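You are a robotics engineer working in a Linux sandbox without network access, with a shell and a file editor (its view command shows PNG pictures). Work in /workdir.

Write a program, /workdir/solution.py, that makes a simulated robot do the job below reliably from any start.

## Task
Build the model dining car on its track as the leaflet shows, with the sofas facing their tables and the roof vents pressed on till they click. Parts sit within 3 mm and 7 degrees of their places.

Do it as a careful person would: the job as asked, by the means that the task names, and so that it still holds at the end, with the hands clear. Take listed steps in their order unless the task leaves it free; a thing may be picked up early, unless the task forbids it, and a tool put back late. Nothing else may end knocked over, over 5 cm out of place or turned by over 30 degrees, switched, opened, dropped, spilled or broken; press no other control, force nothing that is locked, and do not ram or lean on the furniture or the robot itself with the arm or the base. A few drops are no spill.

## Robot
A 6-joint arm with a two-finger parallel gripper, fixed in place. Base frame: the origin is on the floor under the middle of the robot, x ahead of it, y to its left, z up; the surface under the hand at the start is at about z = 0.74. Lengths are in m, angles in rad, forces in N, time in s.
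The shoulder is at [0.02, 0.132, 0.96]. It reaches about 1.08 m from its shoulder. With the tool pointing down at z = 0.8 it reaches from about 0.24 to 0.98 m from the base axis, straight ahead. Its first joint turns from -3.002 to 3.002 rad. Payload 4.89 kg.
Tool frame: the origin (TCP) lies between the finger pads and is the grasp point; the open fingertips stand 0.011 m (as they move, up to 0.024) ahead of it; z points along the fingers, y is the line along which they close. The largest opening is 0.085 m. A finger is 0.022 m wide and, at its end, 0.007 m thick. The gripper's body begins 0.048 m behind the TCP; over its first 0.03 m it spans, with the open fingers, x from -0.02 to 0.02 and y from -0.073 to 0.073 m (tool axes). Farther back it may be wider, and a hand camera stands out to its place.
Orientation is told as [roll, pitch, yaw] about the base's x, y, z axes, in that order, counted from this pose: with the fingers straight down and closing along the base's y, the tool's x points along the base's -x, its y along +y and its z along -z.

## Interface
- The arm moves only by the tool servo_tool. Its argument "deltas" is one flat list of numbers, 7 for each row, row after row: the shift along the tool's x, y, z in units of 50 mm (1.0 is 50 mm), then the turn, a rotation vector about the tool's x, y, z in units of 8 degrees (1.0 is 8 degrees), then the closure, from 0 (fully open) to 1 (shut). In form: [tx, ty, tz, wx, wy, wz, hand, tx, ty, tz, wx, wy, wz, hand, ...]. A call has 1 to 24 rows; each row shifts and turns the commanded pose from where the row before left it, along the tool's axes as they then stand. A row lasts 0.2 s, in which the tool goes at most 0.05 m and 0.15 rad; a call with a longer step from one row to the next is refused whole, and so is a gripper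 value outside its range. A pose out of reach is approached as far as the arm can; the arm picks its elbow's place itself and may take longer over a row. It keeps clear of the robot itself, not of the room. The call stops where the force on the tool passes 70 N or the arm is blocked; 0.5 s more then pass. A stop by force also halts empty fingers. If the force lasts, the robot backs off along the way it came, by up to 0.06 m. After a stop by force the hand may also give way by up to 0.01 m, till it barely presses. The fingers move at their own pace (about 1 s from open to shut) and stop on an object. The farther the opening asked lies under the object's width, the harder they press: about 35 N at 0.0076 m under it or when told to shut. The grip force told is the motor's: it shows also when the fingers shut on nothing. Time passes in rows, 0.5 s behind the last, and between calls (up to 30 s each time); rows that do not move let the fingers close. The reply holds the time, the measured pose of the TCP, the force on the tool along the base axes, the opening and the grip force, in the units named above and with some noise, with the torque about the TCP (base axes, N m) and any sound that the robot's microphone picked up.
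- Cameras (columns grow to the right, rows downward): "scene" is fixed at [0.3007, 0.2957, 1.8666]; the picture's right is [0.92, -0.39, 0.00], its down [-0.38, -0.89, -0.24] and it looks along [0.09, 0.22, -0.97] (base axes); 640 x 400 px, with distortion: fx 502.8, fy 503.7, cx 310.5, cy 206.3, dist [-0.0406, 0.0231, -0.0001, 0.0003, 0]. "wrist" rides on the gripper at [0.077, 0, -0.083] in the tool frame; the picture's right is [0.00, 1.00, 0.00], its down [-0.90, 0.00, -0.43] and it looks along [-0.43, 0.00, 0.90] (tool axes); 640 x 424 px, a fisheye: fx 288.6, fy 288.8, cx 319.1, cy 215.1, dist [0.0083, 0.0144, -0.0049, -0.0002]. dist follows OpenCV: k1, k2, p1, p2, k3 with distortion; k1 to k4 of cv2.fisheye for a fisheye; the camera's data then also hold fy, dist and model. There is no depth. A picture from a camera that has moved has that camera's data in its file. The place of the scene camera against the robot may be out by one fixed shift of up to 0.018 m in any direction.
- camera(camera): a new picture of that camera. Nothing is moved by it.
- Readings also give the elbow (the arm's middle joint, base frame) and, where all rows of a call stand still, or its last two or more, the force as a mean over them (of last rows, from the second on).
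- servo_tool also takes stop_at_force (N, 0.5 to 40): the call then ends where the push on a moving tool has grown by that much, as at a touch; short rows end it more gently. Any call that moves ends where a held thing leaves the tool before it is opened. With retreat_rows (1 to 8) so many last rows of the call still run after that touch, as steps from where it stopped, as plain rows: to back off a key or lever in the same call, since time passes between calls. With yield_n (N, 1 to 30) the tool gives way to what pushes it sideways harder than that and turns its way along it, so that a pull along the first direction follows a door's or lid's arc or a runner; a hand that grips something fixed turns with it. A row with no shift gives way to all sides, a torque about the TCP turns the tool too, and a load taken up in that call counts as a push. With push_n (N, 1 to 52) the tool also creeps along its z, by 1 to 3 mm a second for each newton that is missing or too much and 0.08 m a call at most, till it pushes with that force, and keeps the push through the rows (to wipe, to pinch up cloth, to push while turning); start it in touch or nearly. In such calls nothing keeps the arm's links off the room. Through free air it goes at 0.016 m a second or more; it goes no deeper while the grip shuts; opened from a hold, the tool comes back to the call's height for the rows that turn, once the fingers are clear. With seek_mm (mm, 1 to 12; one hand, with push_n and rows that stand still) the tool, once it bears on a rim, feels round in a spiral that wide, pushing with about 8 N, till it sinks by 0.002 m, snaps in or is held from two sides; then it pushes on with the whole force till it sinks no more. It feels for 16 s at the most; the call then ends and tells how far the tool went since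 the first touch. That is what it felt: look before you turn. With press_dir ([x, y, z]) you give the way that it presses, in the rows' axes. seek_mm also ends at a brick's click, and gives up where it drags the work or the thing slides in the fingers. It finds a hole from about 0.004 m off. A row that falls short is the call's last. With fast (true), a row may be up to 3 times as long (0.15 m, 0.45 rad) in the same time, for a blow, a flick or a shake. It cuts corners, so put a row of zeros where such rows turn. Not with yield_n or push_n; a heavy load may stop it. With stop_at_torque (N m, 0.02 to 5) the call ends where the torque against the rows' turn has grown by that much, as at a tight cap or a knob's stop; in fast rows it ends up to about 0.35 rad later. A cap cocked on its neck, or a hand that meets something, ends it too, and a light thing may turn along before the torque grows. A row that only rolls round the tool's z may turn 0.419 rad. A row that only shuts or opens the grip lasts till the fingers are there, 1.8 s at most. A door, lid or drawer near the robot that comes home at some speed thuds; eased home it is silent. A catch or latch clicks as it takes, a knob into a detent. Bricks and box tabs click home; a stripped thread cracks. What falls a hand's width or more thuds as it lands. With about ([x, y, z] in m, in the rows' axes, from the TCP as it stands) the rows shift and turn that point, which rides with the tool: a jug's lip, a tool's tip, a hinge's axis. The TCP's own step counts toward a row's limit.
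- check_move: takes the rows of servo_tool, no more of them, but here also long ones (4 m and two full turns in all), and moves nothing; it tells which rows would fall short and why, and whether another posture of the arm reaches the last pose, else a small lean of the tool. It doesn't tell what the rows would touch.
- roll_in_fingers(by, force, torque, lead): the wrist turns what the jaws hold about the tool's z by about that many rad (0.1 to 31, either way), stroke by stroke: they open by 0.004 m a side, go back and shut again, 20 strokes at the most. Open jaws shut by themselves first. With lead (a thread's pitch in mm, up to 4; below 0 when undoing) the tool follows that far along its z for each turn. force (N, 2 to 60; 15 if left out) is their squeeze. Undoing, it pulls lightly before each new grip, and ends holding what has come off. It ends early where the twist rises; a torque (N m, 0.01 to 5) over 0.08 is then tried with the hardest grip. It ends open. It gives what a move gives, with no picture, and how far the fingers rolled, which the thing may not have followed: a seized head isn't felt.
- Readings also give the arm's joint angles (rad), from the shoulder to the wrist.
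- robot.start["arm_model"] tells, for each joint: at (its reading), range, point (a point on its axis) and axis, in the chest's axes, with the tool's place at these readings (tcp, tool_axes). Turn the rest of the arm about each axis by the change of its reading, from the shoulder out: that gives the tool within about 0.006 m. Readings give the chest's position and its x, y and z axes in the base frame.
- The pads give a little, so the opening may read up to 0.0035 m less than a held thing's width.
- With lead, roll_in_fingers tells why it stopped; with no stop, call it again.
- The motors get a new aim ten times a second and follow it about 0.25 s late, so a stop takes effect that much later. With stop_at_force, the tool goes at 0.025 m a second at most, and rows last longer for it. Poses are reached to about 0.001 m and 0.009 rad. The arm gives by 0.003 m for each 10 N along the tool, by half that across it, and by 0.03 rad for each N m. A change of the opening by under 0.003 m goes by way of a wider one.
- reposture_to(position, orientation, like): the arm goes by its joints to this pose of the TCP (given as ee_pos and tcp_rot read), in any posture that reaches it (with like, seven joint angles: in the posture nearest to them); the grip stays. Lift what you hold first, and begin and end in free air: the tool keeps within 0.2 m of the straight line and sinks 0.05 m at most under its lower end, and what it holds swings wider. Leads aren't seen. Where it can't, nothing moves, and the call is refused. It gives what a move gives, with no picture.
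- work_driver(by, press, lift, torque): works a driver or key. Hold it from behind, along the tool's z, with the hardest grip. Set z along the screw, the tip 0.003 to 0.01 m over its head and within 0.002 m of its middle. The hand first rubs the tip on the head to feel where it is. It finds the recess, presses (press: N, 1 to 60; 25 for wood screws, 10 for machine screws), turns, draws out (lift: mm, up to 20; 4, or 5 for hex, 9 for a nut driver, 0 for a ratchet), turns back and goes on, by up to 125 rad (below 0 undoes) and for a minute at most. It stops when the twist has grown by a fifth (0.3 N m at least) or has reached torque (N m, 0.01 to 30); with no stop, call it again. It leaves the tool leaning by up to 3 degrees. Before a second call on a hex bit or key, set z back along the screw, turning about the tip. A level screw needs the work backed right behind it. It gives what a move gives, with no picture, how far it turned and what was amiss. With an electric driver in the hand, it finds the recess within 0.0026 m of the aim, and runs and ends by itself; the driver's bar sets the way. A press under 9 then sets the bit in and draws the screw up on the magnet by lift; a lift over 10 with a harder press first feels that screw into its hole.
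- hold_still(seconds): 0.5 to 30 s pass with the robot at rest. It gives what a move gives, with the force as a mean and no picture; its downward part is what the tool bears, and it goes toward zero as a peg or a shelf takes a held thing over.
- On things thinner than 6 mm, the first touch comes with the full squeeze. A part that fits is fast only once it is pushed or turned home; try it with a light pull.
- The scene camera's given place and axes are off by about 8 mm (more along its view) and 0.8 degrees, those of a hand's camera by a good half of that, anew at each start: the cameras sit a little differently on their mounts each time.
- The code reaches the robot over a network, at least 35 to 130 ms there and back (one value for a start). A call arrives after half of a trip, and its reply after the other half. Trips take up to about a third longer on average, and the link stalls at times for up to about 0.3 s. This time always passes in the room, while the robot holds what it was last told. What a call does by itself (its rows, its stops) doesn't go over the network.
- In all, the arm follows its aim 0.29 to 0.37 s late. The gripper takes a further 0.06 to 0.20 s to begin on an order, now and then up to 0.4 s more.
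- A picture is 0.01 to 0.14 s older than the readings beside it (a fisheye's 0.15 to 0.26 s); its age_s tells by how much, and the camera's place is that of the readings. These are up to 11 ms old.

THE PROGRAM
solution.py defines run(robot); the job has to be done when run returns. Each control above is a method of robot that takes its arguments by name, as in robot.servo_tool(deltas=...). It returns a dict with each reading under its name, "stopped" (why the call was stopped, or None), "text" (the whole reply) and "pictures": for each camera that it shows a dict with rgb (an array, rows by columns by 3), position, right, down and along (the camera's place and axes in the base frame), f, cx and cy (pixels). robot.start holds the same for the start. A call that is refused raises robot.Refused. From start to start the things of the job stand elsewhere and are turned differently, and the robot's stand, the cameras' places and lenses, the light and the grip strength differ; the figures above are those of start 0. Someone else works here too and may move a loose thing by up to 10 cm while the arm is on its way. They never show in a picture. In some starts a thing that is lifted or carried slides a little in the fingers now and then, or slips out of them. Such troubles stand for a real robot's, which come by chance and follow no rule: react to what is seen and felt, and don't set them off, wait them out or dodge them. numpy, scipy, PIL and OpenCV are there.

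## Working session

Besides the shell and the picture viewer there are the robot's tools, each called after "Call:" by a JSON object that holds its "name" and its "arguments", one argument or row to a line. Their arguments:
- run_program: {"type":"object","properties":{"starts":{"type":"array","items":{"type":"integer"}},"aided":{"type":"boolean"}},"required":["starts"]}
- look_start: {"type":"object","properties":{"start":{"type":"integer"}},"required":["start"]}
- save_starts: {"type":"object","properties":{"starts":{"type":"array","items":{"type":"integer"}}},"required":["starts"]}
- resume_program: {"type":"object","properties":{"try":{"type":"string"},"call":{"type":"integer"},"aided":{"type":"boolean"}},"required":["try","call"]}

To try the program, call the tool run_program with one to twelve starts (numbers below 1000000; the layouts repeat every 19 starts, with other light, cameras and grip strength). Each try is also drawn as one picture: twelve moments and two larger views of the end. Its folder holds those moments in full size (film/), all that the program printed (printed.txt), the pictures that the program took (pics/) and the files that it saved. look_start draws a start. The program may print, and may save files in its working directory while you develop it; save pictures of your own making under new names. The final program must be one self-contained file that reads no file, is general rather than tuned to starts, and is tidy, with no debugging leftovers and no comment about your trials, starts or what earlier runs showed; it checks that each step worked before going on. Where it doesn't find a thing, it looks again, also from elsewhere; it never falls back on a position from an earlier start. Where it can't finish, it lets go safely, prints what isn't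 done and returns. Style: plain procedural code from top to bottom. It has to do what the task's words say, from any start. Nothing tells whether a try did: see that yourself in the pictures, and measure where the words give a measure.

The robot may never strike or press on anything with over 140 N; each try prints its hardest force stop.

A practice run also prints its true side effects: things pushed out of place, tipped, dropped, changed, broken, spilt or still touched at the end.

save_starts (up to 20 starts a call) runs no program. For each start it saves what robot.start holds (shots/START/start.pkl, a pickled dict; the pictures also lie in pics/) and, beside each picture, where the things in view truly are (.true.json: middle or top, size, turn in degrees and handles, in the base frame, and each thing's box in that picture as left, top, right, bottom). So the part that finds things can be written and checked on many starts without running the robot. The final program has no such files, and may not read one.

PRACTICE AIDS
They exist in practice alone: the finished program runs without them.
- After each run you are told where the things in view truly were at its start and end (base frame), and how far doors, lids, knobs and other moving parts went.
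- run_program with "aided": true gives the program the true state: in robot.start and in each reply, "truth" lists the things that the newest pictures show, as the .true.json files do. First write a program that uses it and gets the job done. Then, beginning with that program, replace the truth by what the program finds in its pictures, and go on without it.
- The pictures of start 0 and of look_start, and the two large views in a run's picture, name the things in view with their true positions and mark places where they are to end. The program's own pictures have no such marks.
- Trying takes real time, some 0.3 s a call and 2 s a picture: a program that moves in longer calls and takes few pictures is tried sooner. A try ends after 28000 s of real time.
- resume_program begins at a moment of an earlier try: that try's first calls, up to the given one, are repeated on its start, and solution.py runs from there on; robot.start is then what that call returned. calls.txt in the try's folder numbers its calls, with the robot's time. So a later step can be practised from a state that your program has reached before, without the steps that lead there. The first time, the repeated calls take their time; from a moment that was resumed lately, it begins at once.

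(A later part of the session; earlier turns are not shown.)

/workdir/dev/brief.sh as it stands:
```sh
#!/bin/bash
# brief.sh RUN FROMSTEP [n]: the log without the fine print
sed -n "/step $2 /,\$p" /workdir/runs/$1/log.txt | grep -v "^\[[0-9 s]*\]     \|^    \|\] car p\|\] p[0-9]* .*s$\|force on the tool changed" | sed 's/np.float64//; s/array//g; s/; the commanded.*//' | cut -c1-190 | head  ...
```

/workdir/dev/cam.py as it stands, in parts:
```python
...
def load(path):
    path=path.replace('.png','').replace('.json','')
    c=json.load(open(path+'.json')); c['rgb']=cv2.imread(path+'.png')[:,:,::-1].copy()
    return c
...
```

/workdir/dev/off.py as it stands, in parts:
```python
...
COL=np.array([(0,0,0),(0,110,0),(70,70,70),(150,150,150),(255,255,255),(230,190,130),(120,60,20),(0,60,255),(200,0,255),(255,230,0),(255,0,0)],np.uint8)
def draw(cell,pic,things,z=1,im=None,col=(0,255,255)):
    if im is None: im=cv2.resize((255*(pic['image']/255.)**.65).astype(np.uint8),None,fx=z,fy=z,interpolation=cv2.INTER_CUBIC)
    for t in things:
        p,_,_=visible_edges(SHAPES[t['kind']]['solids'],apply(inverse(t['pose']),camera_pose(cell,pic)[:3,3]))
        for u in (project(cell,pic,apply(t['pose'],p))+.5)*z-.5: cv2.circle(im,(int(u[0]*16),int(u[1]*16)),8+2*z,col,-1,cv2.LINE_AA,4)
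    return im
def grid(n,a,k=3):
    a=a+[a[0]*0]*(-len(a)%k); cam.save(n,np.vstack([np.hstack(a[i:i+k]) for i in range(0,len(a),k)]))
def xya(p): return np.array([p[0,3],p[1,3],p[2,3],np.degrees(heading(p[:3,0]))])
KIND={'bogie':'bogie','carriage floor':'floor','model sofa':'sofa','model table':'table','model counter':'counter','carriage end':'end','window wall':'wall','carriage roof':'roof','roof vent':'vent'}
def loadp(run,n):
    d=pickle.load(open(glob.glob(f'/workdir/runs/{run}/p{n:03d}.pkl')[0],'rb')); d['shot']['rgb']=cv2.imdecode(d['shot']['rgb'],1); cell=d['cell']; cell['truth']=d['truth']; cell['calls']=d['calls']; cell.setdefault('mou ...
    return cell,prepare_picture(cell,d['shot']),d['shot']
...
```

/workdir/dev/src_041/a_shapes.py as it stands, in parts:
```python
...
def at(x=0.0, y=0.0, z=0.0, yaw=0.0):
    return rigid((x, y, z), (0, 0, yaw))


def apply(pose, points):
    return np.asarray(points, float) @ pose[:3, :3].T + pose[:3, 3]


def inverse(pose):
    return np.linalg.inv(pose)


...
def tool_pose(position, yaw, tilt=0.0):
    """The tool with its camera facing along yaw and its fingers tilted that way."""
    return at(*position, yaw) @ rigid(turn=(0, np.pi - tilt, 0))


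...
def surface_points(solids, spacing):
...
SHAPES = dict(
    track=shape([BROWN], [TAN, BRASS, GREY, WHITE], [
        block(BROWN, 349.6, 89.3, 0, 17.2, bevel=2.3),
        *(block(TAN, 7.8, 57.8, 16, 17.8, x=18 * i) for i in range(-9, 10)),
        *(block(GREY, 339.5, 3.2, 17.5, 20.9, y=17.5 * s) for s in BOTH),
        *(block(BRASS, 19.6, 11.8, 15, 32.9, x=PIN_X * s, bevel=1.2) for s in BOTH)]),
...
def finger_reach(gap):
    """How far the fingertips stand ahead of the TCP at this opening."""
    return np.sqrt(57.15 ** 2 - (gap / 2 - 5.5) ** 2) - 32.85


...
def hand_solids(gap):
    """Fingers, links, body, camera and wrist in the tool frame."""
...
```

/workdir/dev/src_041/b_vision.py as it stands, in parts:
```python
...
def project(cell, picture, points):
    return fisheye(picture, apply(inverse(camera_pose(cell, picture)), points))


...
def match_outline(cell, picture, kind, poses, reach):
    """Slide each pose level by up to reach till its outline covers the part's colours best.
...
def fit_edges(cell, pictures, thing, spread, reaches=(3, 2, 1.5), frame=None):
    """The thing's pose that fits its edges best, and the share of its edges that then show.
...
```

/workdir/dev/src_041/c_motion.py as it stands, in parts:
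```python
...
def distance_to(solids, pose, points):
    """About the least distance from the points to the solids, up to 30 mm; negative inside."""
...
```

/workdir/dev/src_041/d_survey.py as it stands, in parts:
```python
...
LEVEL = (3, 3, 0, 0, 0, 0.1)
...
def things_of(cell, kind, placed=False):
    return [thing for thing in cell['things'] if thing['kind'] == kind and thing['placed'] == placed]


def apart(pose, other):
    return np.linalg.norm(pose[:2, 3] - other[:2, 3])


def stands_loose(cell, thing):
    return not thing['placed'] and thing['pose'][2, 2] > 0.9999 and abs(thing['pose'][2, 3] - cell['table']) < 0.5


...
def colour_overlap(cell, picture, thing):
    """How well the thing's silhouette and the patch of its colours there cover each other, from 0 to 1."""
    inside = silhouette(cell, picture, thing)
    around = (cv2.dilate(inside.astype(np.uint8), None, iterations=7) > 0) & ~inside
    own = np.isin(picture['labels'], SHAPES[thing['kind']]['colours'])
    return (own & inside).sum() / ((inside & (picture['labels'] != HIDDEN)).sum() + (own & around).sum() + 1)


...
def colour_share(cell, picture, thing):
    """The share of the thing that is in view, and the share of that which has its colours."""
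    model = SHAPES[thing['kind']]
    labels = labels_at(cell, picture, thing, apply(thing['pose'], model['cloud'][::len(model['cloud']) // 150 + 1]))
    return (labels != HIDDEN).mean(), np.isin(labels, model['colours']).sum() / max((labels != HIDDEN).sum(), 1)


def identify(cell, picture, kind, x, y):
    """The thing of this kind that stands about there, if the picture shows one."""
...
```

View /tmp/a.png

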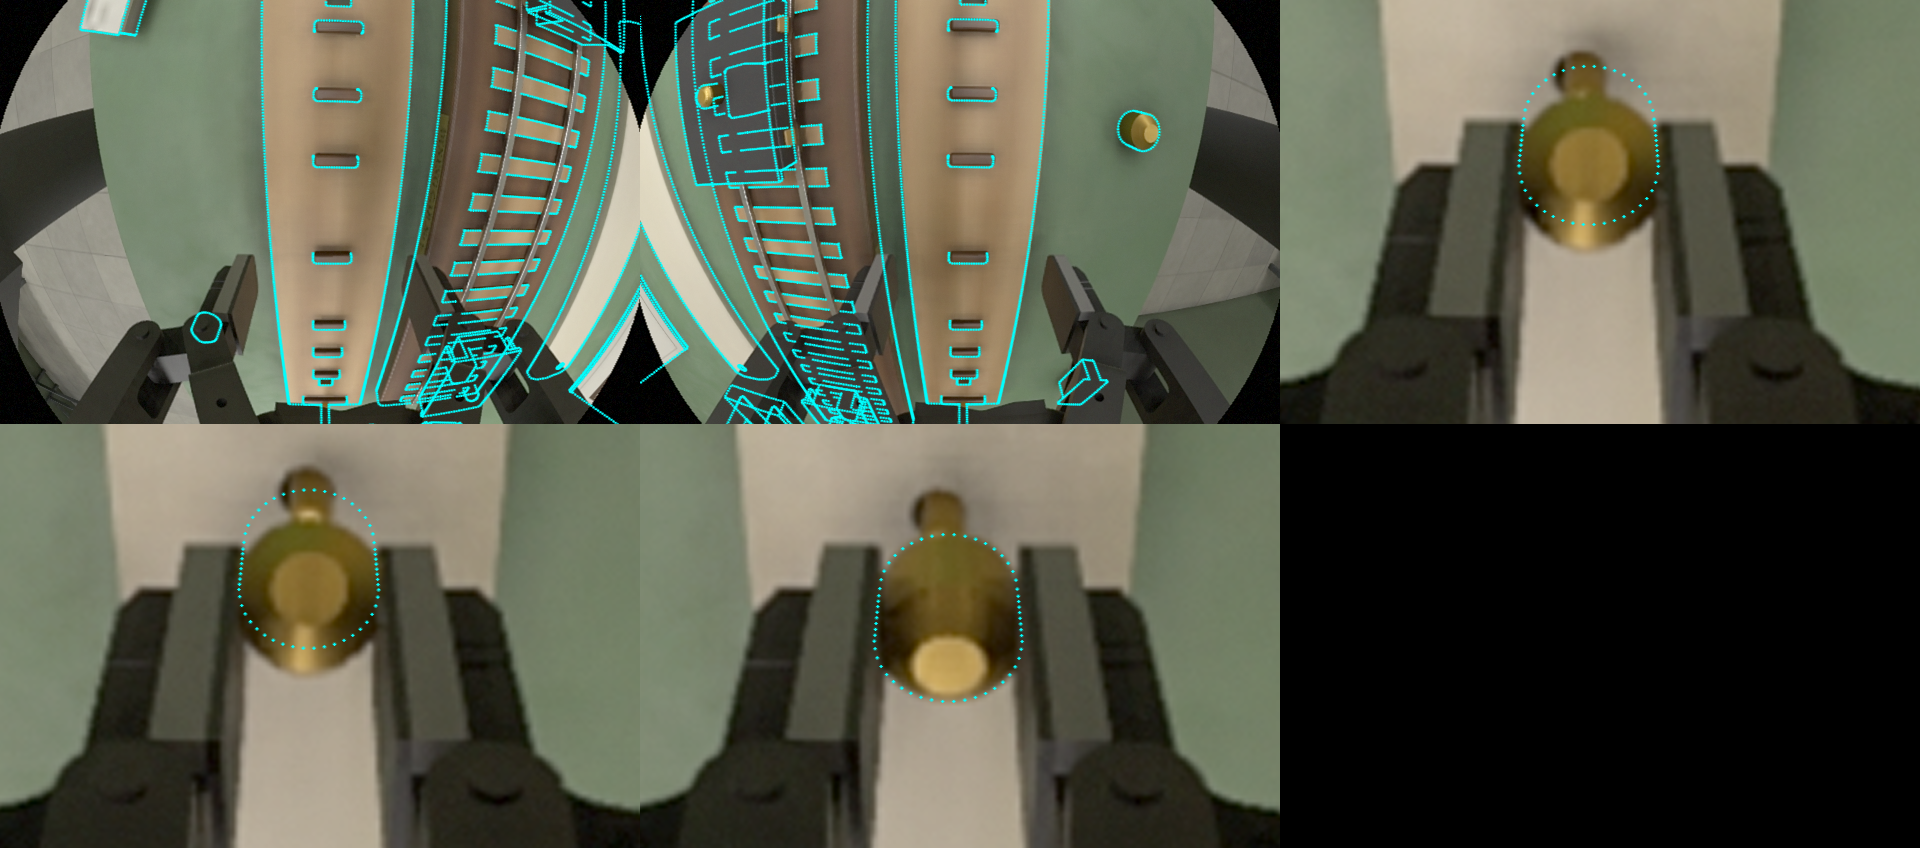

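```bash
cd /workdir; cat > /tmp/k5.py <<'E'
exec(open('/workdir/dev/off.py').read())
ims=[]
for n in (112,113):
    c,p,_=loadp('041_start138',n)
    t=min(things_of(c,'vent'),key=lambda t:apart(t['pose'],p['tool'])); print(xya(t['pose']))
    if n==112:
        t2=identify(c,p,'vent',*t['pose'][:2,3]); print(t2)
        m=match_outline(c,p,'vent',[t['pose']],7.4); print([(a,b,xya(q)) for a,b,q in m])
    pose,q=fit_edges(c,[p],t,LEVEL,(6,3,1.5)); print(xya(pose),q,colour_share(c,p,t))
    u=project(c,p,t['pose'][None,:3,3])[0].astype(int)
    ims.append(draw(c,p,[t]))
    im=draw(c,p,[t],z=4); im=draw(c,p,[dict(t,pose=pose)],z=4,im=im,col=(255,0,0)); s=np.s_[4*u[1]-212:4*u[1]+212,4*u[0]-320:4*u[0]+320]; ims.append(im[s]); ims.append(cv2.resize(COL[p['labels']],None,fx=4,fy=4,interpolation=0)[s])
grid('/tmp/a.png',ims,3)
E
OMP_NUM_THREADS=1 python /tmp/k5.py; grep -n "vent" runs/041_start138/log.txt | head
```

```text
[593.9  623.44 740.25  -6.18]
{'kind': 'vent', 'pose': array([[  1.  ,  -0.1 ,   0.  , 591.69],
       [  0.1 ,   1.  ,  -0.  , 623.08],
       [ -0.  ,   0.  ,   1.  , 740.25],
       [  0.  ,   0.  ,   0.  ,   1.  ]]), 'placed': False, 'score': np.float64(1.6630954205989839)}
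[(np.float32(0.88461536), np.float32(0.99018735), array([590.14, 620.9 , 740.25,  -6.18]))]
[591.84 623.01 740.25  -6.06] 0.5448770924256399 (np.float64(1.0), np.float64(0.5833333333333334))
[ 591.76  623.03  740.25 -144.74]
[ 593.76  623.96  740.25 -144.37] 0.49548180161842276 (np.float64(1.0), np.float64(0.6785714285714286))
2:[20 44s] p010 [ 329.  469. 1046. -125.] 6.0s +floor(311,448,148|1.92) +roof(522,587,136|1.65) +bogie(664,283,65|1.73) +bogie(204,704,166|1.67) +counter(168,645,51|1.79) +table(399,869,147|1.68) +table(121,748,53|1.65) +sofa(66,729,-127|1.91) +sofa(9,706,85|1.88) +sofa(590,358,87|1.85) +sofa(774,189,6|1.73) +end(695,386,104|1.80) +end(528,207,-96|1.76) +vent(579,414,0|1.62) +vent(590,621,-6|1.46)
22:    vent [578.81 414.53 740.25   0.18] 1.62 False
23:    vent [593.03 621.46 740.25  -6.09] 1.46 False
317:[498 1081s] ===== step 15 vent (137.5, 0, 118, 0) real 1069
319:[501 1087s] found vent [591.76 623.03 740.25   5.26] tilt 0 TRUE d [-2.8 -2.  -0.7] yaw -35.0 tilt 0
404:[589 1281s] MISHAP vent it would not go in (next t23) tool [305.28 635.84 907.   134.28] line ['insert', 'insert']
411:[607 1322s] found vent [215.32 550.04 740.25  70.37] tilt 0 TRUE d [-0.3  1.  -0.7] yaw -103.0 tilt 0
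422:[623 1361s] ===== step 16 vent (-137.5, 0, 118, 0) real 1440
424:[627 1368s] found vent [578.5  414.64 740.25  -5.14] tilt 0 TRUE d [-274.5  223.4  118.3] yaw 171.0 tilt 0
427:[635 1384s] TEST DROP vent [545.82 425.86 871.02 140.82] track [184.09  22.19 130.77] 8 10
```

View /tmp/a.png

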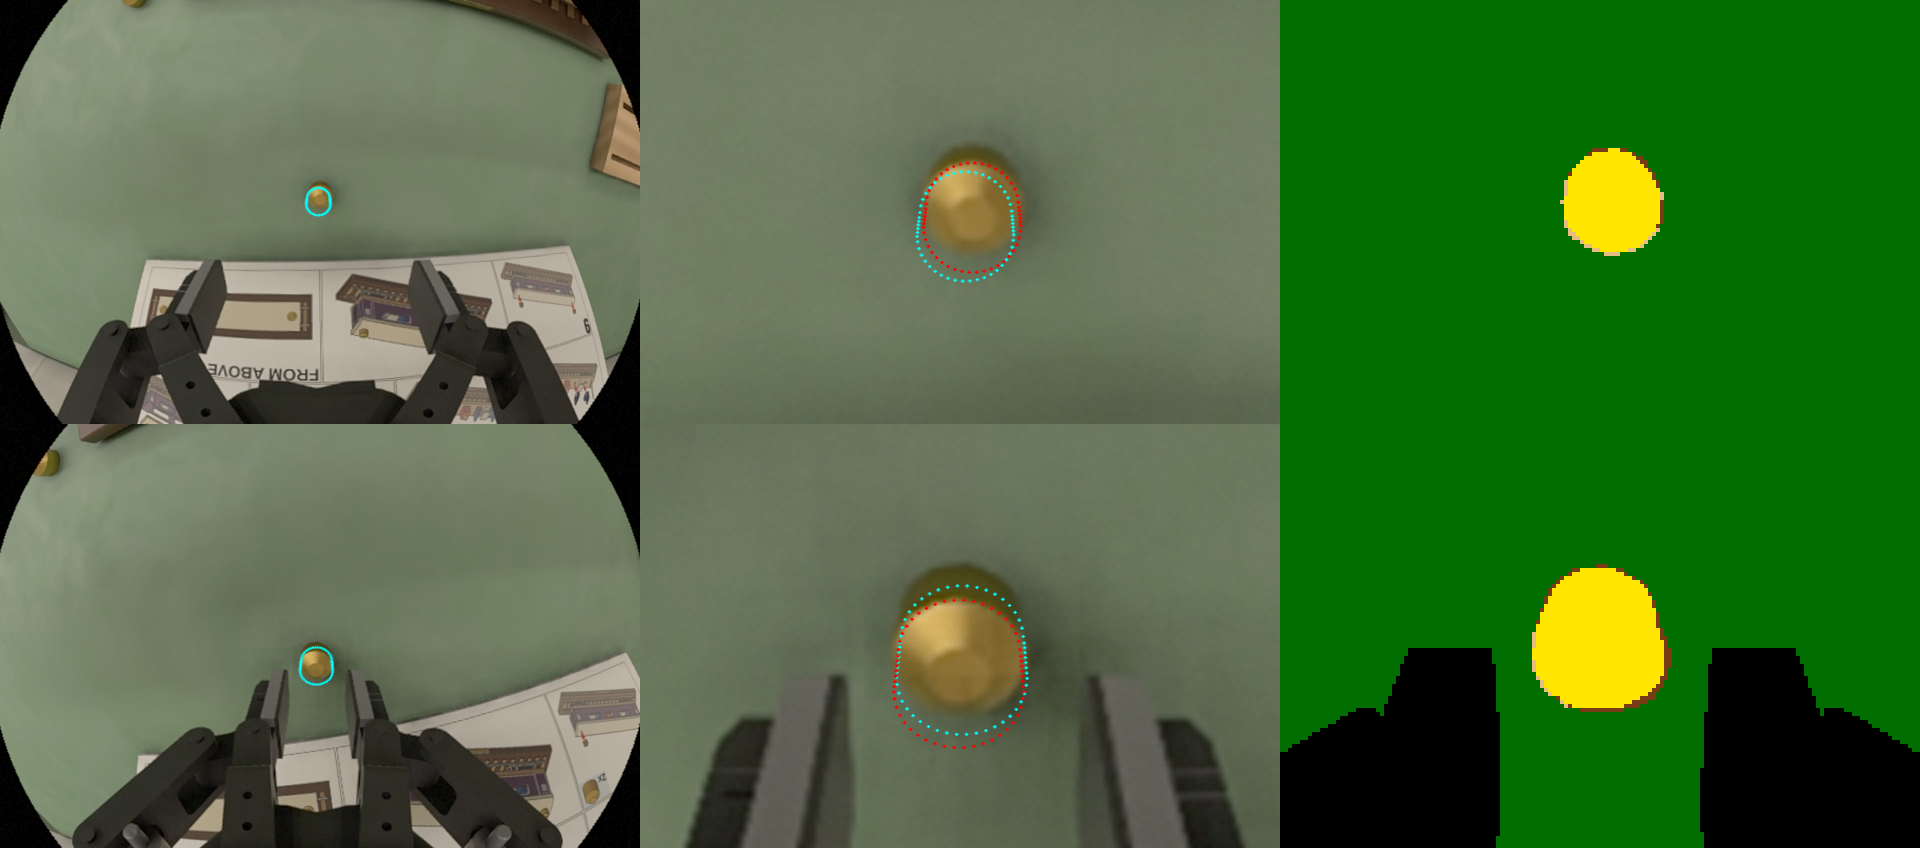

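```bash
cd /workdir; cat > /tmp/k6.py <<'E'
exec(open('/workdir/dev/off.py').read())
import re,os
from multiprocessing import Pool
NAME={v:k for k,v in KIND.items()}
def chroma(p,k=.5):
    image=p['image']; grey=image.mean(2,keepdims=True); return dict(p,image=150*(image-grey)/(grey+13)+image*k)
def one(run):
    out=[]
    for n in re.findall(r'\] pick p(\d+)',open(f'/workdir/runs/{run}/log.txt').read()):
        c,p,_=loadp(run,int(n))
        if not c['truth']: continue
        t=min([t for t in c['things'] if not t['placed']],key=lambda t:apart(t['pose'],p['tool']))
        if not stands_loose(c,t): continue
        x=[np.array(x['centre'])*1000 for x in c['truth'] if x['name']==NAME[t['kind']] and np.hypot(*(np.array(x['centre'])*1000-t['pose'][:3,3])[:2])<15]
        if not x: continue
        k=SHAPES[t['kind']]['corners']; mid=(k.min(0)+k.max(0))/2
        err=lambda pose:(p['tool'][:3,:3].T@(apply(pose,mid)-x[0]))[:2]
        row=dict(run=run,n=int(n),kind=t['kind'],start=(err(t['pose']),0,0))
        for name,pp in (('plain',p),('chroma',chroma(p)),('chroma0',chroma(p,.15))):
            pose,q=fit_edges(c,[pp],t,LEVEL,(6,3,1.5)); row[name]=(err(pose),q,colour_overlap(c,p,dict(t,pose=pose)))
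        out.append(row)
    return out
if __name__=='__main__':
    runs=[os.path.basename(os.path.dirname(d)) for d in sorted(glob.glob('/workdir/runs/03[1-9]_*/log.txt')+glob.glob('/workdir/runs/04*/log.txt'))]
    with Pool(2) as P: R=sum(P.map(one,runs),[])
    pickle.dump(R,open('/tmp/k6.pkl','wb'))
    for kind in sorted({r['kind'] for r in R}):
        g=[r for r in R if r['kind']==kind]
        for name in ('start','plain','chroma','chroma0'):
            e=np.array([r[name][0] for r in g]); d=np.linalg.norm(e,axis=1)
            print('%-8s %-8s %3d'%(kind,name,len(g)),'mean',e.mean(0),'sd',e.std(0),'top',np.sort(d)[-4:],'q min %.2f med %.2f'%(min(r[name][1] for r in g),np.median([r[name][1] for r in g])))
E
time OMP_NUM_THREADS=1 python /tmp/k6.py
```

```text
bogie    start    177 mean [-0.05 -0.02] sd [0.64 0.64] top [1.71 1.77 1.81 2.05] q min 0.00 med 0.00
bogie    plain    177 mean [-0.07  0.14] sd [0.61 0.59] top [1.47 1.51 1.58 1.6 ] q min 0.67 med 0.87
bogie    chroma   177 mean [-0.06  0.14] sd [0.62 0.6 ] top [1.51 1.53 1.56 1.66] q min 0.54 med 0.86
bogie    chroma0  177 mean [-0.06  0.15] sd [0.65 0.61] top [1.57 1.58 1.6  1.79] q min 0.30 med 0.43
counter  start     92 mean [-0.08  0.01] sd [0.63 0.59] top [1.47 1.48 1.52 1.57] q min 0.00 med 0.00
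counter  plain     92 mean [-0.09  0.15] sd [0.64 0.59] top [1.52 1.55 1.64 1.78] q min 0.72 med 0.90
counter  chroma    92 mean [-0.2   0.15] sd [0.65 0.6 ] top [1.53 1.53 1.72 1.81] q min 0.66 med 0.85
counter  chroma0   92 mean [-0.21  0.16] sd [0.65 0.6 ] top [1.53 1.58 1.73 1.8 ] q min 0.63 med 0.84
end      start    143 mean [0.09 0.  ] sd [0.61 0.59] top [1.37 1.4  1.42 1.62] q min 0.00 med 0.00
end      plain    143 mean [-0.03  0.15] sd [0.59 0.56] top [1.35 1.35 1.39 1.41] q min 0.63 med 0.86
end      chroma   143 mean [-0.22  0.13] sd [0.62 0.56] top [1.58 1.58 1.68 1.89] q min 0.45 med 0.72
end      chroma0  143 mean [-0.59  0.14] sd [0.66 0.57] top [1.9  1.92 2.23 2.57] q min 0.35 med 0.53
floor    start     88 mean [-0.06  0.  ] sd [0.77 0.61] top [1.56 1.59 1.65 1.74] q min 0.00 med 0.00
floor    plain     88 mean [-0.16  0.15] sd [0.66 0.59] top [1.42 1.44 1.53 1.66] q min 0.95 med 1.00
floor    chroma    88 mean [-0.15  0.16] sd [0.67 0.59] top [1.43 1.44 1.54 1.65] q min 0.72 med 0.98
floor    chroma0   88 mean [0.19 0.31] sd [0.75 0.64] top [1.76 1.77 1.82 1.89] q min 0.32 med 0.47
roof     start     82 mean [-0.18  0.14] sd [0.73 0.56] top [1.55 1.66 1.68 1.88] q min 0.00 med 0.00
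roof     plain     82 mean [-0.3   0.11] sd [0.78 0.45] top [1.6  1.62 1.83 2.02] q min 0.81 med 1.00
roof     chroma    82 mean [-0.32  0.12] sd [0.79 0.45] top [1.62 1.63 1.9  2.26] q min 0.68 med 1.00
roof     chroma0   82 mean [-0.43  0.22] sd [0.84 0.45] top [1.9  2.31 2.44 2.88] q min 0.34 med 0.62
sofa     start    344 mean [-0.02  0.08] sd [0.62 0.58] top [1.55 1.83 1.84 1.9 ] q min 0.00 med 0.00
sofa     plain    344 mean [-0.13  0.19] sd [0.62 0.53] top [1.53 1.54 1.54 1.66] q min 0.47 med 0.95
sofa     chroma   344 mean [-0.29  0.18] sd [0.63 0.54] top [1.72 1.75 1.88 2.03] q min 0.34 med 0.78
sofa     chroma0  344 mean [-0.35  0.18] sd [0.63 0.54] top [1.79 1.79 1.79 2.17] q min 0.31 med 0.64
table    start    185 mean [ 0.04 -0.08] sd [0.79 0.7 ] top [1.85 1.9  4.91 6.49] q min 0.00 med 0.00
table    plain    185 mean [-0.06  0.06] sd [0.92 0.61] top [1.58 1.64 6.38 7.04] q min 0.45 med 0.89
table    chroma   185 mean [-0.05  0.07] sd [0.92 0.61] top [1.59 1.65 6.39 7.06] q min 0.45 med 0.88
table    chroma0  185 mean [-0.1   0.09] sd [0.93 0.63] top [1.73 1.8  6.42 7.16] q min 0.40 med 0.70
vent     start     94 mean [-0.08 -0.05] sd [0.66 0.64] top [1.39 1.39 1.6  3.43] q min 0.00 med 0.00
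vent     plain     94 mean [-0.21  0.05] sd [0.79 0.6 ] top [1.37 1.53 1.69 5.6 ] q min 0.00 med 0.88
vent     chroma    94 mean [-0.31  0.05] sd [0.58 0.61] top [1.43 1.47 1.61 1.77] q min 0.00 med 0.81
vent     chroma0   94 mean [-0.34  0.04] sd [0.58 0.62] top [1.47 1.59 1.64 1.72] q min 0.00 med 0.77
wall     start      2 mean [0.03 0.32] sd [0.33 0.34] top [0.3  0.76] q min 0.00 med 0.00
wall     plain      2 mean [0.27 0.65] sd [0.12 0.14] top [0.54 0.88] q min 0.90 med 0.91
wall     chroma     2 mean [0.39 0.8 ] sd [0.09 0.22] top [0.66 1.13] q min 0.65 med 0.80
wall     chroma0    2 mean [0.48 0.91] sd [0.04 0.15] top [0.88 1.18] q min 0.45 med 0.67
real	1m39.665s
user	2m46.383s
sys	0m15.011s
```

```bash
cd /workdir; cat > /tmp/k7.py <<'E'
exec(open('/workdir/dev/off.py').read())
R=pickle.load(open('/tmp/k6.pkl','rb')); ims=[]
for r in R:
    if np.linalg.norm(r['plain'][0])>2.5 or r['plain'][1]<.55:
        print(r['run'],r['n'],r['kind'],r['start'][0],r['plain'],r['chroma'])
        if r['run']=='041_start138': continue
        c,p,_=loadp(r['run'],r['n']); t=min([t for t in c['things'] if not t['placed']],key=lambda t:apart(t['pose'],p['tool']))
        pose,q=fit_edges(c,[p],t,LEVEL,(6,3,1.5)); u=project(c,p,t['pose'][None,:3,3])[0].astype(int)
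        im=draw(c,p,[t],z=3); im=draw(c,p,[dict(t,pose=pose)],z=3,im=im,col=(255,0,0)); ims.append(np.pad(im,((300,300),(300,300),(0,0)))[3*u[1]+100:3*u[1]+500,3*u[0]+100:3*u[0]+500])
grid('/tmp/a.png',ims,4)
for kind in ('table','vent','sofa'): print(kind,np.sort([r['plain'][2] for r in R if r['kind']==kind])[:12])
E
OMP_NUM_THREADS=1 python /tmp/k7.py
```

```text
032_start75 51 table [ 2.26 -4.36] (array([ 6.26, -1.23]), np.float64(0.4901099262732855), np.float64(0.9235880398671097)) (array([ 6.26, -1.29]), np.float64(0.44562353909960095), np.float64(0.9218590398365679))
032_start75 96 sofa [-0.25 -0.06] (array([-0.72,  0.63]), np.float64(0.5162974742169564), np.float64(0.9050019387359441)) (array([-0.15,  0.16]), np.float64(0.8942307692307693), np.float64(0.9807928075194116))
032_start75 143 vent [0.18 0.77] (array([0.18, 0.77]), 0.0, np.float64(0.0)) (array([0.18, 0.77]), 0.0, np.float64(0.0))
032_start76 116 table [-0.54 -1.16] (array([-0.75, -1.05]), np.float64(0.54866485523925), np.float64(0.8507340946166395)) (array([-0.75, -1.04]), np.float64(0.6604426208149342), np.float64(0.8499184339314845))
032_start76 144 table [-1.61 -0.92] (array([-1.07, -0.79]), np.float64(0.5310769494432602), np.float64(0.8417051316861255)) (array([-1.09, -0.76]), np.float64(0.6532877118048006), np.float64(0.8509589041095891))
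032_start76 172 table [-0.59 -1.14] (array([-0.31, -0.59]), np.float64(0.44811518979768683), np.float64(0.8560834935457292)) (array([-0.36, -0.61]), np.float64(0.5808546815040337), np.float64(0.859065934065934))
032_start80 41 table [6.49 0.25] (array([6.93, 1.25]), np.float64(0.518778659716031), np.float64(0.9249515369703684)) (array([6.95, 1.22]), np.float64(0.46998847852440645), np.float64(0.9260387811634349))
032_start83 102 vent [ 0.71 -0.45] (array([ 0.71, -0.45]), 0.0, np.float64(0.0)) (array([ 0.71, -0.45]), 0.0, np.float64(0.0))
039_start113 70 sofa [-0.16 -0.17] (array([-0.92,  0.42]), np.float64(0.47390519215592314), np.float64(0.8866356382978723)) (array([-0.43, -0.3 ]), np.float64(0.8660714285714286), np.float64(0.9327154136628905))
041_start136 44 table [-0.39  0.68] (array([-0.3 ,  0.56]), np.float64(0.5262830698376765), np.float64(0.8622786148559345)) (array([-0.3 ,  0.57]), np.float64(0.6329111714941867), np.float64(0.8643349231584526))
041_start138 113 vent [-3.43  0.06] (array([-5.59, -0.35]), np.float64(0.49548180161842276), np.float64(0.5776201733648542)) (array([-0.4 , -0.26]), np.float64(0.7678571428571429), np.float64(0.8542805100182149))Traceback (most recent call last):
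  File "/tmp/k7.py", line 10, in <module>
    grid('/tmp/a.png',ims,4)
    ~~~~^^^^^^^^^^^^^^^^^^^^
  File "<string>", line 19, in grid
    return _nx.concatenate(arrs, 1, dtype=dtype, casting=casting)
           ~~~~~~~~~~~~~~~^^^^^^^^^^^^^^^^^^^^^^^^^^^^^^^^^^^^^^^
ValueError: all the input array dimensions except for the concatenation axis must match exactly, but along dimension 0, the array at index 0 has size 400 and the array at index 2 has size 335
```

View /tmp/a.png

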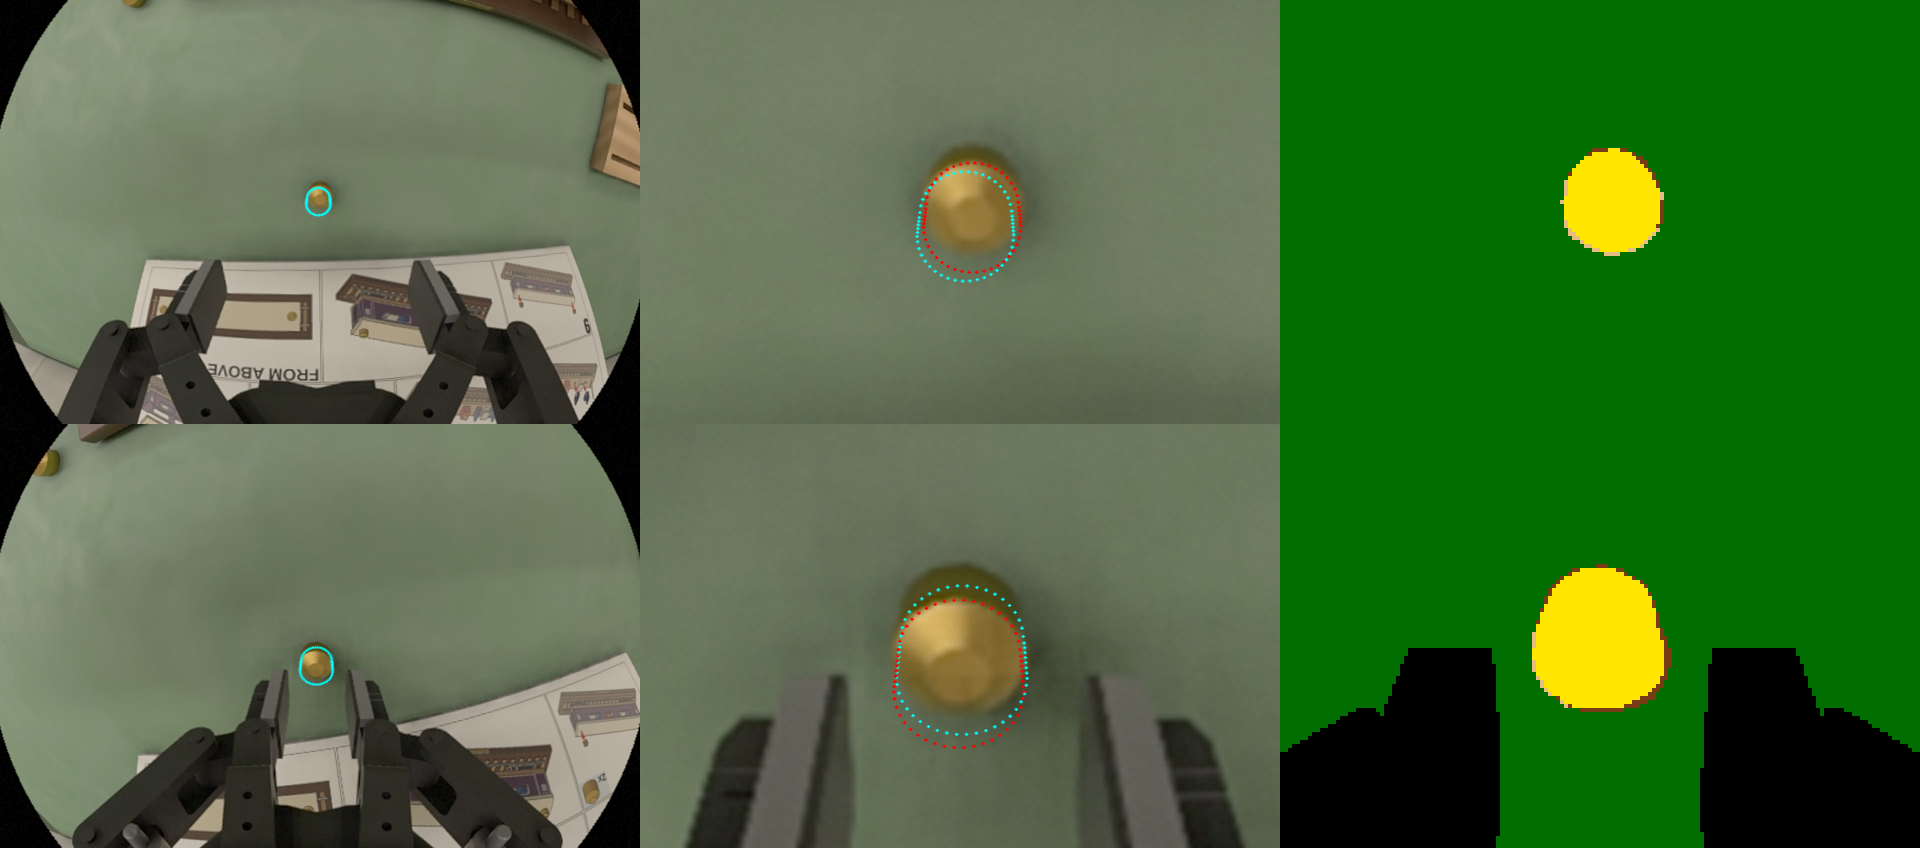

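```bash
cd /workdir; grep -H "lower -> -[3-9]" runs/03[1-9]*/log.txt runs/04*/log.txt | cut -c1-80 | awk -F: '{print $1}' | uniq -c; grep -h "lower ->" runs/03[69]*/log.txt runs/04*/log.txt | awk '{printf "%d\n", ($5<0?$5-0.5:$5+0.5)}' | sort -n | uniq -c | tr '\n' ';'; echo; dev/brief.sh 041_start140 12 75 | grep -v "\] p[0-9]\|found" | cut -c1-170
```

```text
     55 runs/032_start76/log.txt
      7 runs/041_start138/log.txt
      4 -6;      2 -5;      1 -4;      1 -2;      9 -1;    689 0;    136 1;      2 2;     46 4;     99 5;     12 6;     12 7;      1 8;      1 9;      1 12;      1 18;      3 22;      1 23;      2 29;      1 34;      2 44;      2 45;      2 46;      1 47;      8 48;      3 49;      7 72;      2 73;
[456 924s] ===== step 12 wall (0, 23.55, 53, 0) real 951
[465 942s] grip of 20 0.0s ('fit', [-225.0, -0.0], 4, 15, ([ 0.  ,  0.  , 55.19]), 'cost 1.4', 'stretch 713')
[472 954s] pick p089 gap 3.8 F [ 0.46  0.07 -0.01] [0.44 0.   0.68 0.   3.   0.  ] TRUE d [-0.9 -0.3 -0.3] yaw -45.0 tilt 1
[473 956s] TEST DROP wall [491.27 589.14 798.75 -45.08] track [-19.64  98.53  58.22] 19 25
[475 961s] MISHAP wall it slipped out of the fingers (next t18) tool [493.14 564.6  854.6  -45.13] line ['insert', 'travel', 'partial', 'set_opening', 'g', 'g', 'follow',
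[492 1001s] LOCATE p092-095 26s [493.37 564.21 798.72 -45.13] -> (([480.74, 590.5 , 744.77, -47.8 ]), 'tilt 66', (1.483244858114857), 'TRUE d [-0.4  0.1 -2.8] yaw -48.0 t
[492 1001s] grip of 106 0.1s ('SHIFT', [-227.0, -1.0], 7, 18, ([58.  , 18.16, 46.  ]), 'cost 1.4', 'stretch 576')
[493 1011s]   at [531.94 604.4  974.9    0.21] [-180.    9.] F [ 0.12  0.1  -0.18] gap 18.2 True
[494 1014s]   at [462.54 653.4  827.3  -47.76] [-227.   -1.] F [ 0.24 -0.01  0.28] gap 18.2 True
[495 1017s]   at [461.54 653.6  794.1  -47.76] [-227.   -1.] F [0.03 0.12 0.04] gap 18.2 True
[497 1019s]   at [461.04 652.3  794.4  -47.76] [-227.   -1.] F [ 0.27 -0.01 -0.1 ] gap 18.2 True
[498 1021s]   at [465.04 655.7  779.2  -47.3 ] [-227.   -1.] F [-0.1   0.03 -0.03] gap 18.2 True
[499 1022s]   at [466.14 656.2  778.2  -47.3 ] [-227.   -1.] F [0.02 0.01 0.21] gap 18.2 True
[500 1024s]   at [466.04 656.2  778.1  -47.3 ] [-227.   -1.] F [0.18 0.15 0.27] gap 7.6 True
[500 1024s] pick p096 gap 7.6 F [0.18 0.15 0.27] [ 0.25  0.   -0.62  0.    1.84  0.  ] TRUE d [ 0.1  1.2 -2.8] yaw -47.0 tilt 71
[502 1028s] MISHAP wall it cannot be laid down in this grip (next t19) tool [448.04 641.5  828.9  -47.3 ] line ['g', 'set_down', 'choose_place', 'give_up_grip']
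[519 1069s] LOCATE p099-102 27s [480.27 589.3  744.77 132.53] -> (([480.25, 589.99, 745.01, 132.61]), 'tilt 69', (1.5858493189166178), 'TRUE d [-0.2  0.2 -1.9] yaw -47.0 
[519 1069s] grip of 106 0.3s ('SHIFT', [-47.0, 1.0], 7, 18, ([58.  , 18.16, 46.  ]), 'cost 1.6', 'stretch 585')
[520 1078s]   at [523.94 585.9  974.8  -37.68] [-218.    9.] F [-0.02  0.25  0.  ] gap 17.5 True
[522 1086s]   at [463.04 653.8  827.6  132.67] [-47.   1.] F [-0.2   0.02 -0.15] gap 17.5 True
[523 1089s]   at [462.44 654.5  791.4  132.67] [-47.   1.] F [ 0.01 -0.18 -0.18] gap 17.5 True
[525 1090s]   at [463.04 653.4  792.4  132.22] [-47.   1.] F [-0.18 -0.18 -0.02] gap 17.5 True
[526 1092s]   at [466.74 657.1  777.5  132.73] [-47.   1.] F [-0.3   0.41 -0.06] gap 17.5 True
[527 1094s]   at [467.84 657.5  777.6  132.73] [-47.   1.] F [-0.07  0.03  0.  ] gap 17.5 True
[528 1095s]   at [467.74 657.5  777.5  132.73] [-47.   1.] F [ 0.15  0.15 -0.3 ] gap 7.5 True
[528 1095s] pick p103 gap 7.5 F [ 0.15  0.15 -0.3 ] [ 0.43  0.    0.24  0.   -1.27  0.  ] TRUE d [-0.2  0.3 -1.9] yaw -47.0 tilt 71
[538 1121s] set down [263.81 809.16 762.02 -44.97] tilt 90 track [-336.05   93.36   21.5 ]
[556 1162s] LOCATE p107-110 27s [263.81 809.16 762.02 -44.97] -> (([263.31, 809.45, 761.86, -44.92]), 'tilt 88', (1.5379705404305268), 'TRUE d [-0.8  0.1 -0.5] yaw 135.0 
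[556 1162s] grip of 106 0.0s ('SCOOP', [-225.0, -0.0], 4, 27, ([ 0.  ,  0.  , 60.79]), 'cost -27.6', 'stretch 571')
[557 1173s]   at [275.84 788.5  974.9   -4.5 ] [-185.    9.] F [0.04 0.01 0.13] gap 27.4 True
[558 1177s]   at [218.24 763.3  826.1  -44.72] [-225.   -0.] F [ 0.16 -0.2   0.03] gap 27.4 True
[559 1179s]   at [218.14 763.1  791.7  -45.18] [-225.    0.] F [0.26 0.03 0.  ] gap 27.4 True
[561 1181s]   at [216.74 761.   791.8  -45.18] [-225.    0.] F [ 0.17 -0.02 -0.13] gap 27.4 True
[562 1183s]   at [227.14 772.3  776.5  -45.18] [-225.    0.] F [ 0.02  0.01 -0.3 ] gap 27.4 True
[563 1184s]   at [226.64 773.1  776.5  -44.67] [-224.   -1.] F [ 0.08 -0.23 -0.14] gap 27.4 True
[564 1186s]   at [226.64 773.1  776.5  -44.67] [-224.   -1.] F [-0.02 -0.27  0.17] gap 27.4 True
[565 1187s]   at [227.14 773.3  776.4  -45.13] [-225.   -0.] F [-0.01  0.25  0.25] gap 27.4 True
[566 1189s]   at [232.74 778.9  804.5  -45.13] [-225.   -0.] F [-0.04  0.09  0.07] gap 4.0 True
[567 1190s]   at [232.74 778.9  804.5  -45.13] [-225.   -0.] F [ 0.   -0.03 -0.46] gap 4.0 True
[567 1190s] pick p111 gap 4.0 F [ 0.   -0.03 -0.46] [ 0.21  0.   -0.57  0.   -1.79  0.  ] TRUE d [ 5.5  5.8 15.5] yaw 135.0 tilt 46
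[570 1197s] in hand p112 [ 0.    0.19  0.    0.55  0.22 -4.22] gap 4.0  TRUE d [0.14 0.16 7.24] tilt 0
[573 1202s] level wall [-0.01  0.    7.15 -0.   -0.    0.  ]
[574 1204s] hover [-0.38 -0.4  52.1   0.53 -2.43 -2.95] TRUE d [-0.8  0.5 -0.4] yaw 134.0 tilt 0
[581 1222s] lower -> 0.10
[584 1226s] CHECK p113 wall True vs seat [ 0.03  0.41 -5.48] TRUE d [-0.8  0.3 -0.3] yaw 134.0 tilt 0
[584 1226s] ===== step 13 wall (0, -23.55, 53, 0) real 1213
[595 1250s] grip of 20 0.0s ('fit', [-225.0, -0.0], 4, 15, ([ 0.  ,  0.  , 55.19]), 'cost 1.4', 'stretch 756')
[602 1262s] pick p117 gap 3.9 F [ 0.17 -0.21 -0.08] [-0.1   0.   -0.62  0.    0.    0.  ] TRUE d [-0.6  0.2 -0.3] yaw -45.0 tilt 0
[603 1266s] TEST DROP wall [456.13 525.86 879.52 -45.23] track [  0.25  28.93 139.  ] 27 29
[604 1269s] SOUND thud
[605 1271s] MISHAP wall it slipped out of the fingers (next t22) tool [431.14 501.   933.6  -45.3 ] line ['insert', 'travel', 'partial', 'set_opening', 'g', 'g', 'follow'
[622 1311s] LOCATE p120-123 26s [431.18 501.18 879.03 -45.3 ] -> (([453.99, 525.39, 740.52, 132.62]), 'tilt 0', (1.0044241772856197), 'TRUE d [ 3.   2.6 15.7] yaw -45.0 t
[622 1311s] grip of 20 0.0s None
[622 1311s] grip of 18 0.1s None
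[622 1311s] MAKE ROOM wall [-0.94 27.08  0.  ]
[622 1311s] way out [-84.83 -84.87   0.  ]
[622 1311s] way out [-84.83 -84.87   0.  ]
[622 1311s] MISHAP wall there is no way to get at it (next t23) tool [463.24 500.9  975.1   -0.61] line ['g', 'make_room', 'g', 'drag_clear']
[638 1372s] LOCATE p126-129 27s [453.99 525.39 740.52 132.62] -> (([456.52, 530.92, 758.73, -45.1 ]), 'tilt 16', (1.1826265559614981), 'TRUE d [ 5.1  2.3 -1.5] yaw -45.0 
[638 1372s] grip of 20 0.0s None
[638 1372s] grip of 18 0.1s None
[638 1372s] MAKE ROOM wall [-3.06 32.78 18.2 ]
[638 1372s] way out [42.42 42.44  0.  ]
[638 1372s] way out [42.42 42.44  0.  ]
[638 1372s] MISHAP wall there is no way to get at it (next t24) tool [479.74 505.1  973.   -39.28] line ['g', 'make_room', 'g', 'drag_clear']
[655 1429s] LOCATE p132-135 26s [456.52 530.92 758.73 -45.1 ] -> (([457.89, 529.41, 758.94, -45.07]), 'tilt 8', (1.1473887619209873), 'TRUE d [ 1.4  1.4 -2.5] yaw -45.0 t
[655 1429s] grip of 20 0.0s None
```

```bash
cd /workdir; cat > /tmp/k8.py <<'E'
exec(open('/workdir/dev/off.py').read())
for n in (41,46,51,56):
    c,p,_=loadp('041_start120',n); t=things_of(c,'floor')[0]; tr=c['track']
    pose,q=fit_edges(c,[p],t,LEVEL,(6,3,1.5))
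    sh=round(apply(inverse(pose),p['tool'][:3,3])[0]/20)*20
    tool=pose@tool_pose((sh,0,2+finger_reach(58)),0)
    dense=apply(tr['pose'],surface_points(SHAPES['track']['solids'][:1],1))
    print(n,c['gap'],apply(inverse(tr['pose']),pose[:3,3]),distance_to(hand_solids(65),tool,apply(tr['pose'],SHAPES['track']['cloud'])),[round(distance_to(hand_solids(65),at(z=z)@tool,dense),1) for z in (0,2,4,5,6,7)])
k=SHAPES['track']['cloud']; print(k[(abs(k[:,0])<8)&(k[:,1]<-38)])
E
OMP_NUM_THREADS=1 python /tmp/k8.py; sed -n 55,101p dev/src/a_shapes.py
```

```text
41 64.69999999999999 [ 32.25 -88.85  -0.  ] 1.7227012202844278 [np.float64(-0.6), np.float64(0.3), np.float64(1.1), np.float64(1.6), np.float64(2.0), np.float64(2.4)]
46 64.5 [ 32.2  -89.18  -0.  ] 1.7221061006634173 [np.float64(-0.5), np.float64(0.3), np.float64(1.3), np.float64(1.7), np.float64(2.2), np.float64(2.7)]
51 64.69999999999999 [ 32.29 -89.01  -0.  ] 2.0966697857197616 [np.float64(-0.5), np.float64(0.5), np.float64(1.4), np.float64(1.9), np.float64(2.3), np.float64(2.8)]
56 64.69999999999999 [ 32.2 -89.2  -0. ] 2.2549790184845833 [np.float64(-0.3), np.float64(0.6), np.float64(1.5), np.float64(2.0), np.float64(2.5), np.float64(2.9)]
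[[ -2.18 -42.35  -0.  ]
 [ -6.39 -40.26   0.  ]
 [ -2.18 -44.65   8.52]
 [ -6.39 -40.26  17.2 ]
 [  2.18 -42.35  -0.  ]
 [  2.13 -40.26   0.  ]
 [  6.55 -44.65   8.84]
 [  2.13 -40.26  17.2 ]]

def yaw_and_tilt(tool):
    return heading(tool[:3, 1]) - np.pi / 2, np.arctan2(-tool[2, 0], -tool[2, 2])


# ---------------------------------------------------------------- shapes

def solid(colour, corners):
    """A convex solid: its corners, faces and edges with the normals on both sides."""
    corners = np.array(corners, float)
    hull = ConvexHull(corners)
    normals = hull.equations[:, :3]
    edges = np.array([(face[k - 1], face[k - 2], i, j)
                      for i, face in enumerate(hull.simplices)
                      for k, j in enumerate(hull.neighbors[i])
                      if j > i and normals[i] @ normals[j] < 0.9999])
    return dict(colour=colour, corners=corners, triangles=corners[hull.simplices],
                planes=np.unique(hull.equations.round(6), axis=0),
                ends=corners[edges[:, :2]], normals=normals[edges[:, 2:]])


def block(colour, length, width, bottom, top, x=0.0, y=0.0, bevel=0.0):
    half = np.array([length, width, top - bottom]) / 2
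    signs = np.array([(i, j, k) for i in (-1, 1) for j in (-1, 1) for k in (-1, 1)])
    corners = np.vstack([signs * (half - bevel * (1 - axis)) for axis in np.eye(3)])
    return solid(colour, np.unique(corners, axis=0) + (x, y, (top + bottom) / 2))


def turned(colour, profile, x=0.0):
    angles = np.arange(20) * np.pi / 10
    return solid(colour, [(x + r * np.cos(a), r * np.sin(a), z) for r, z in profile for a in angles])


def sheet(height):
    """The leaflet up to this height; it leans back by 30 degrees."""
    return solid(WHITE, [(210 * s, y + 0.577 * z, z) for s in BOTH for y in (0, 4) for z in (0, height)])


def surface_points(solids, spacing):
    points = []
    for a, b, c in np.vstack([part['triangles'] for part in solids]):
        n = int(max(np.linalg.norm(b - a), np.linalg.norm(c - a)) / spacing * 1.5) + 1
        u, v = np.mgrid[:n + 1, :n + 1].reshape(2, -1, 1) / n
        points.append((a + u * (b - a) + v * (c - a))[(u + v)[:, 0] < 1.001])
    points = np.vstack(points)
    return points[np.unique((points // spacing), axis=0, return_index=True)[1]]
```

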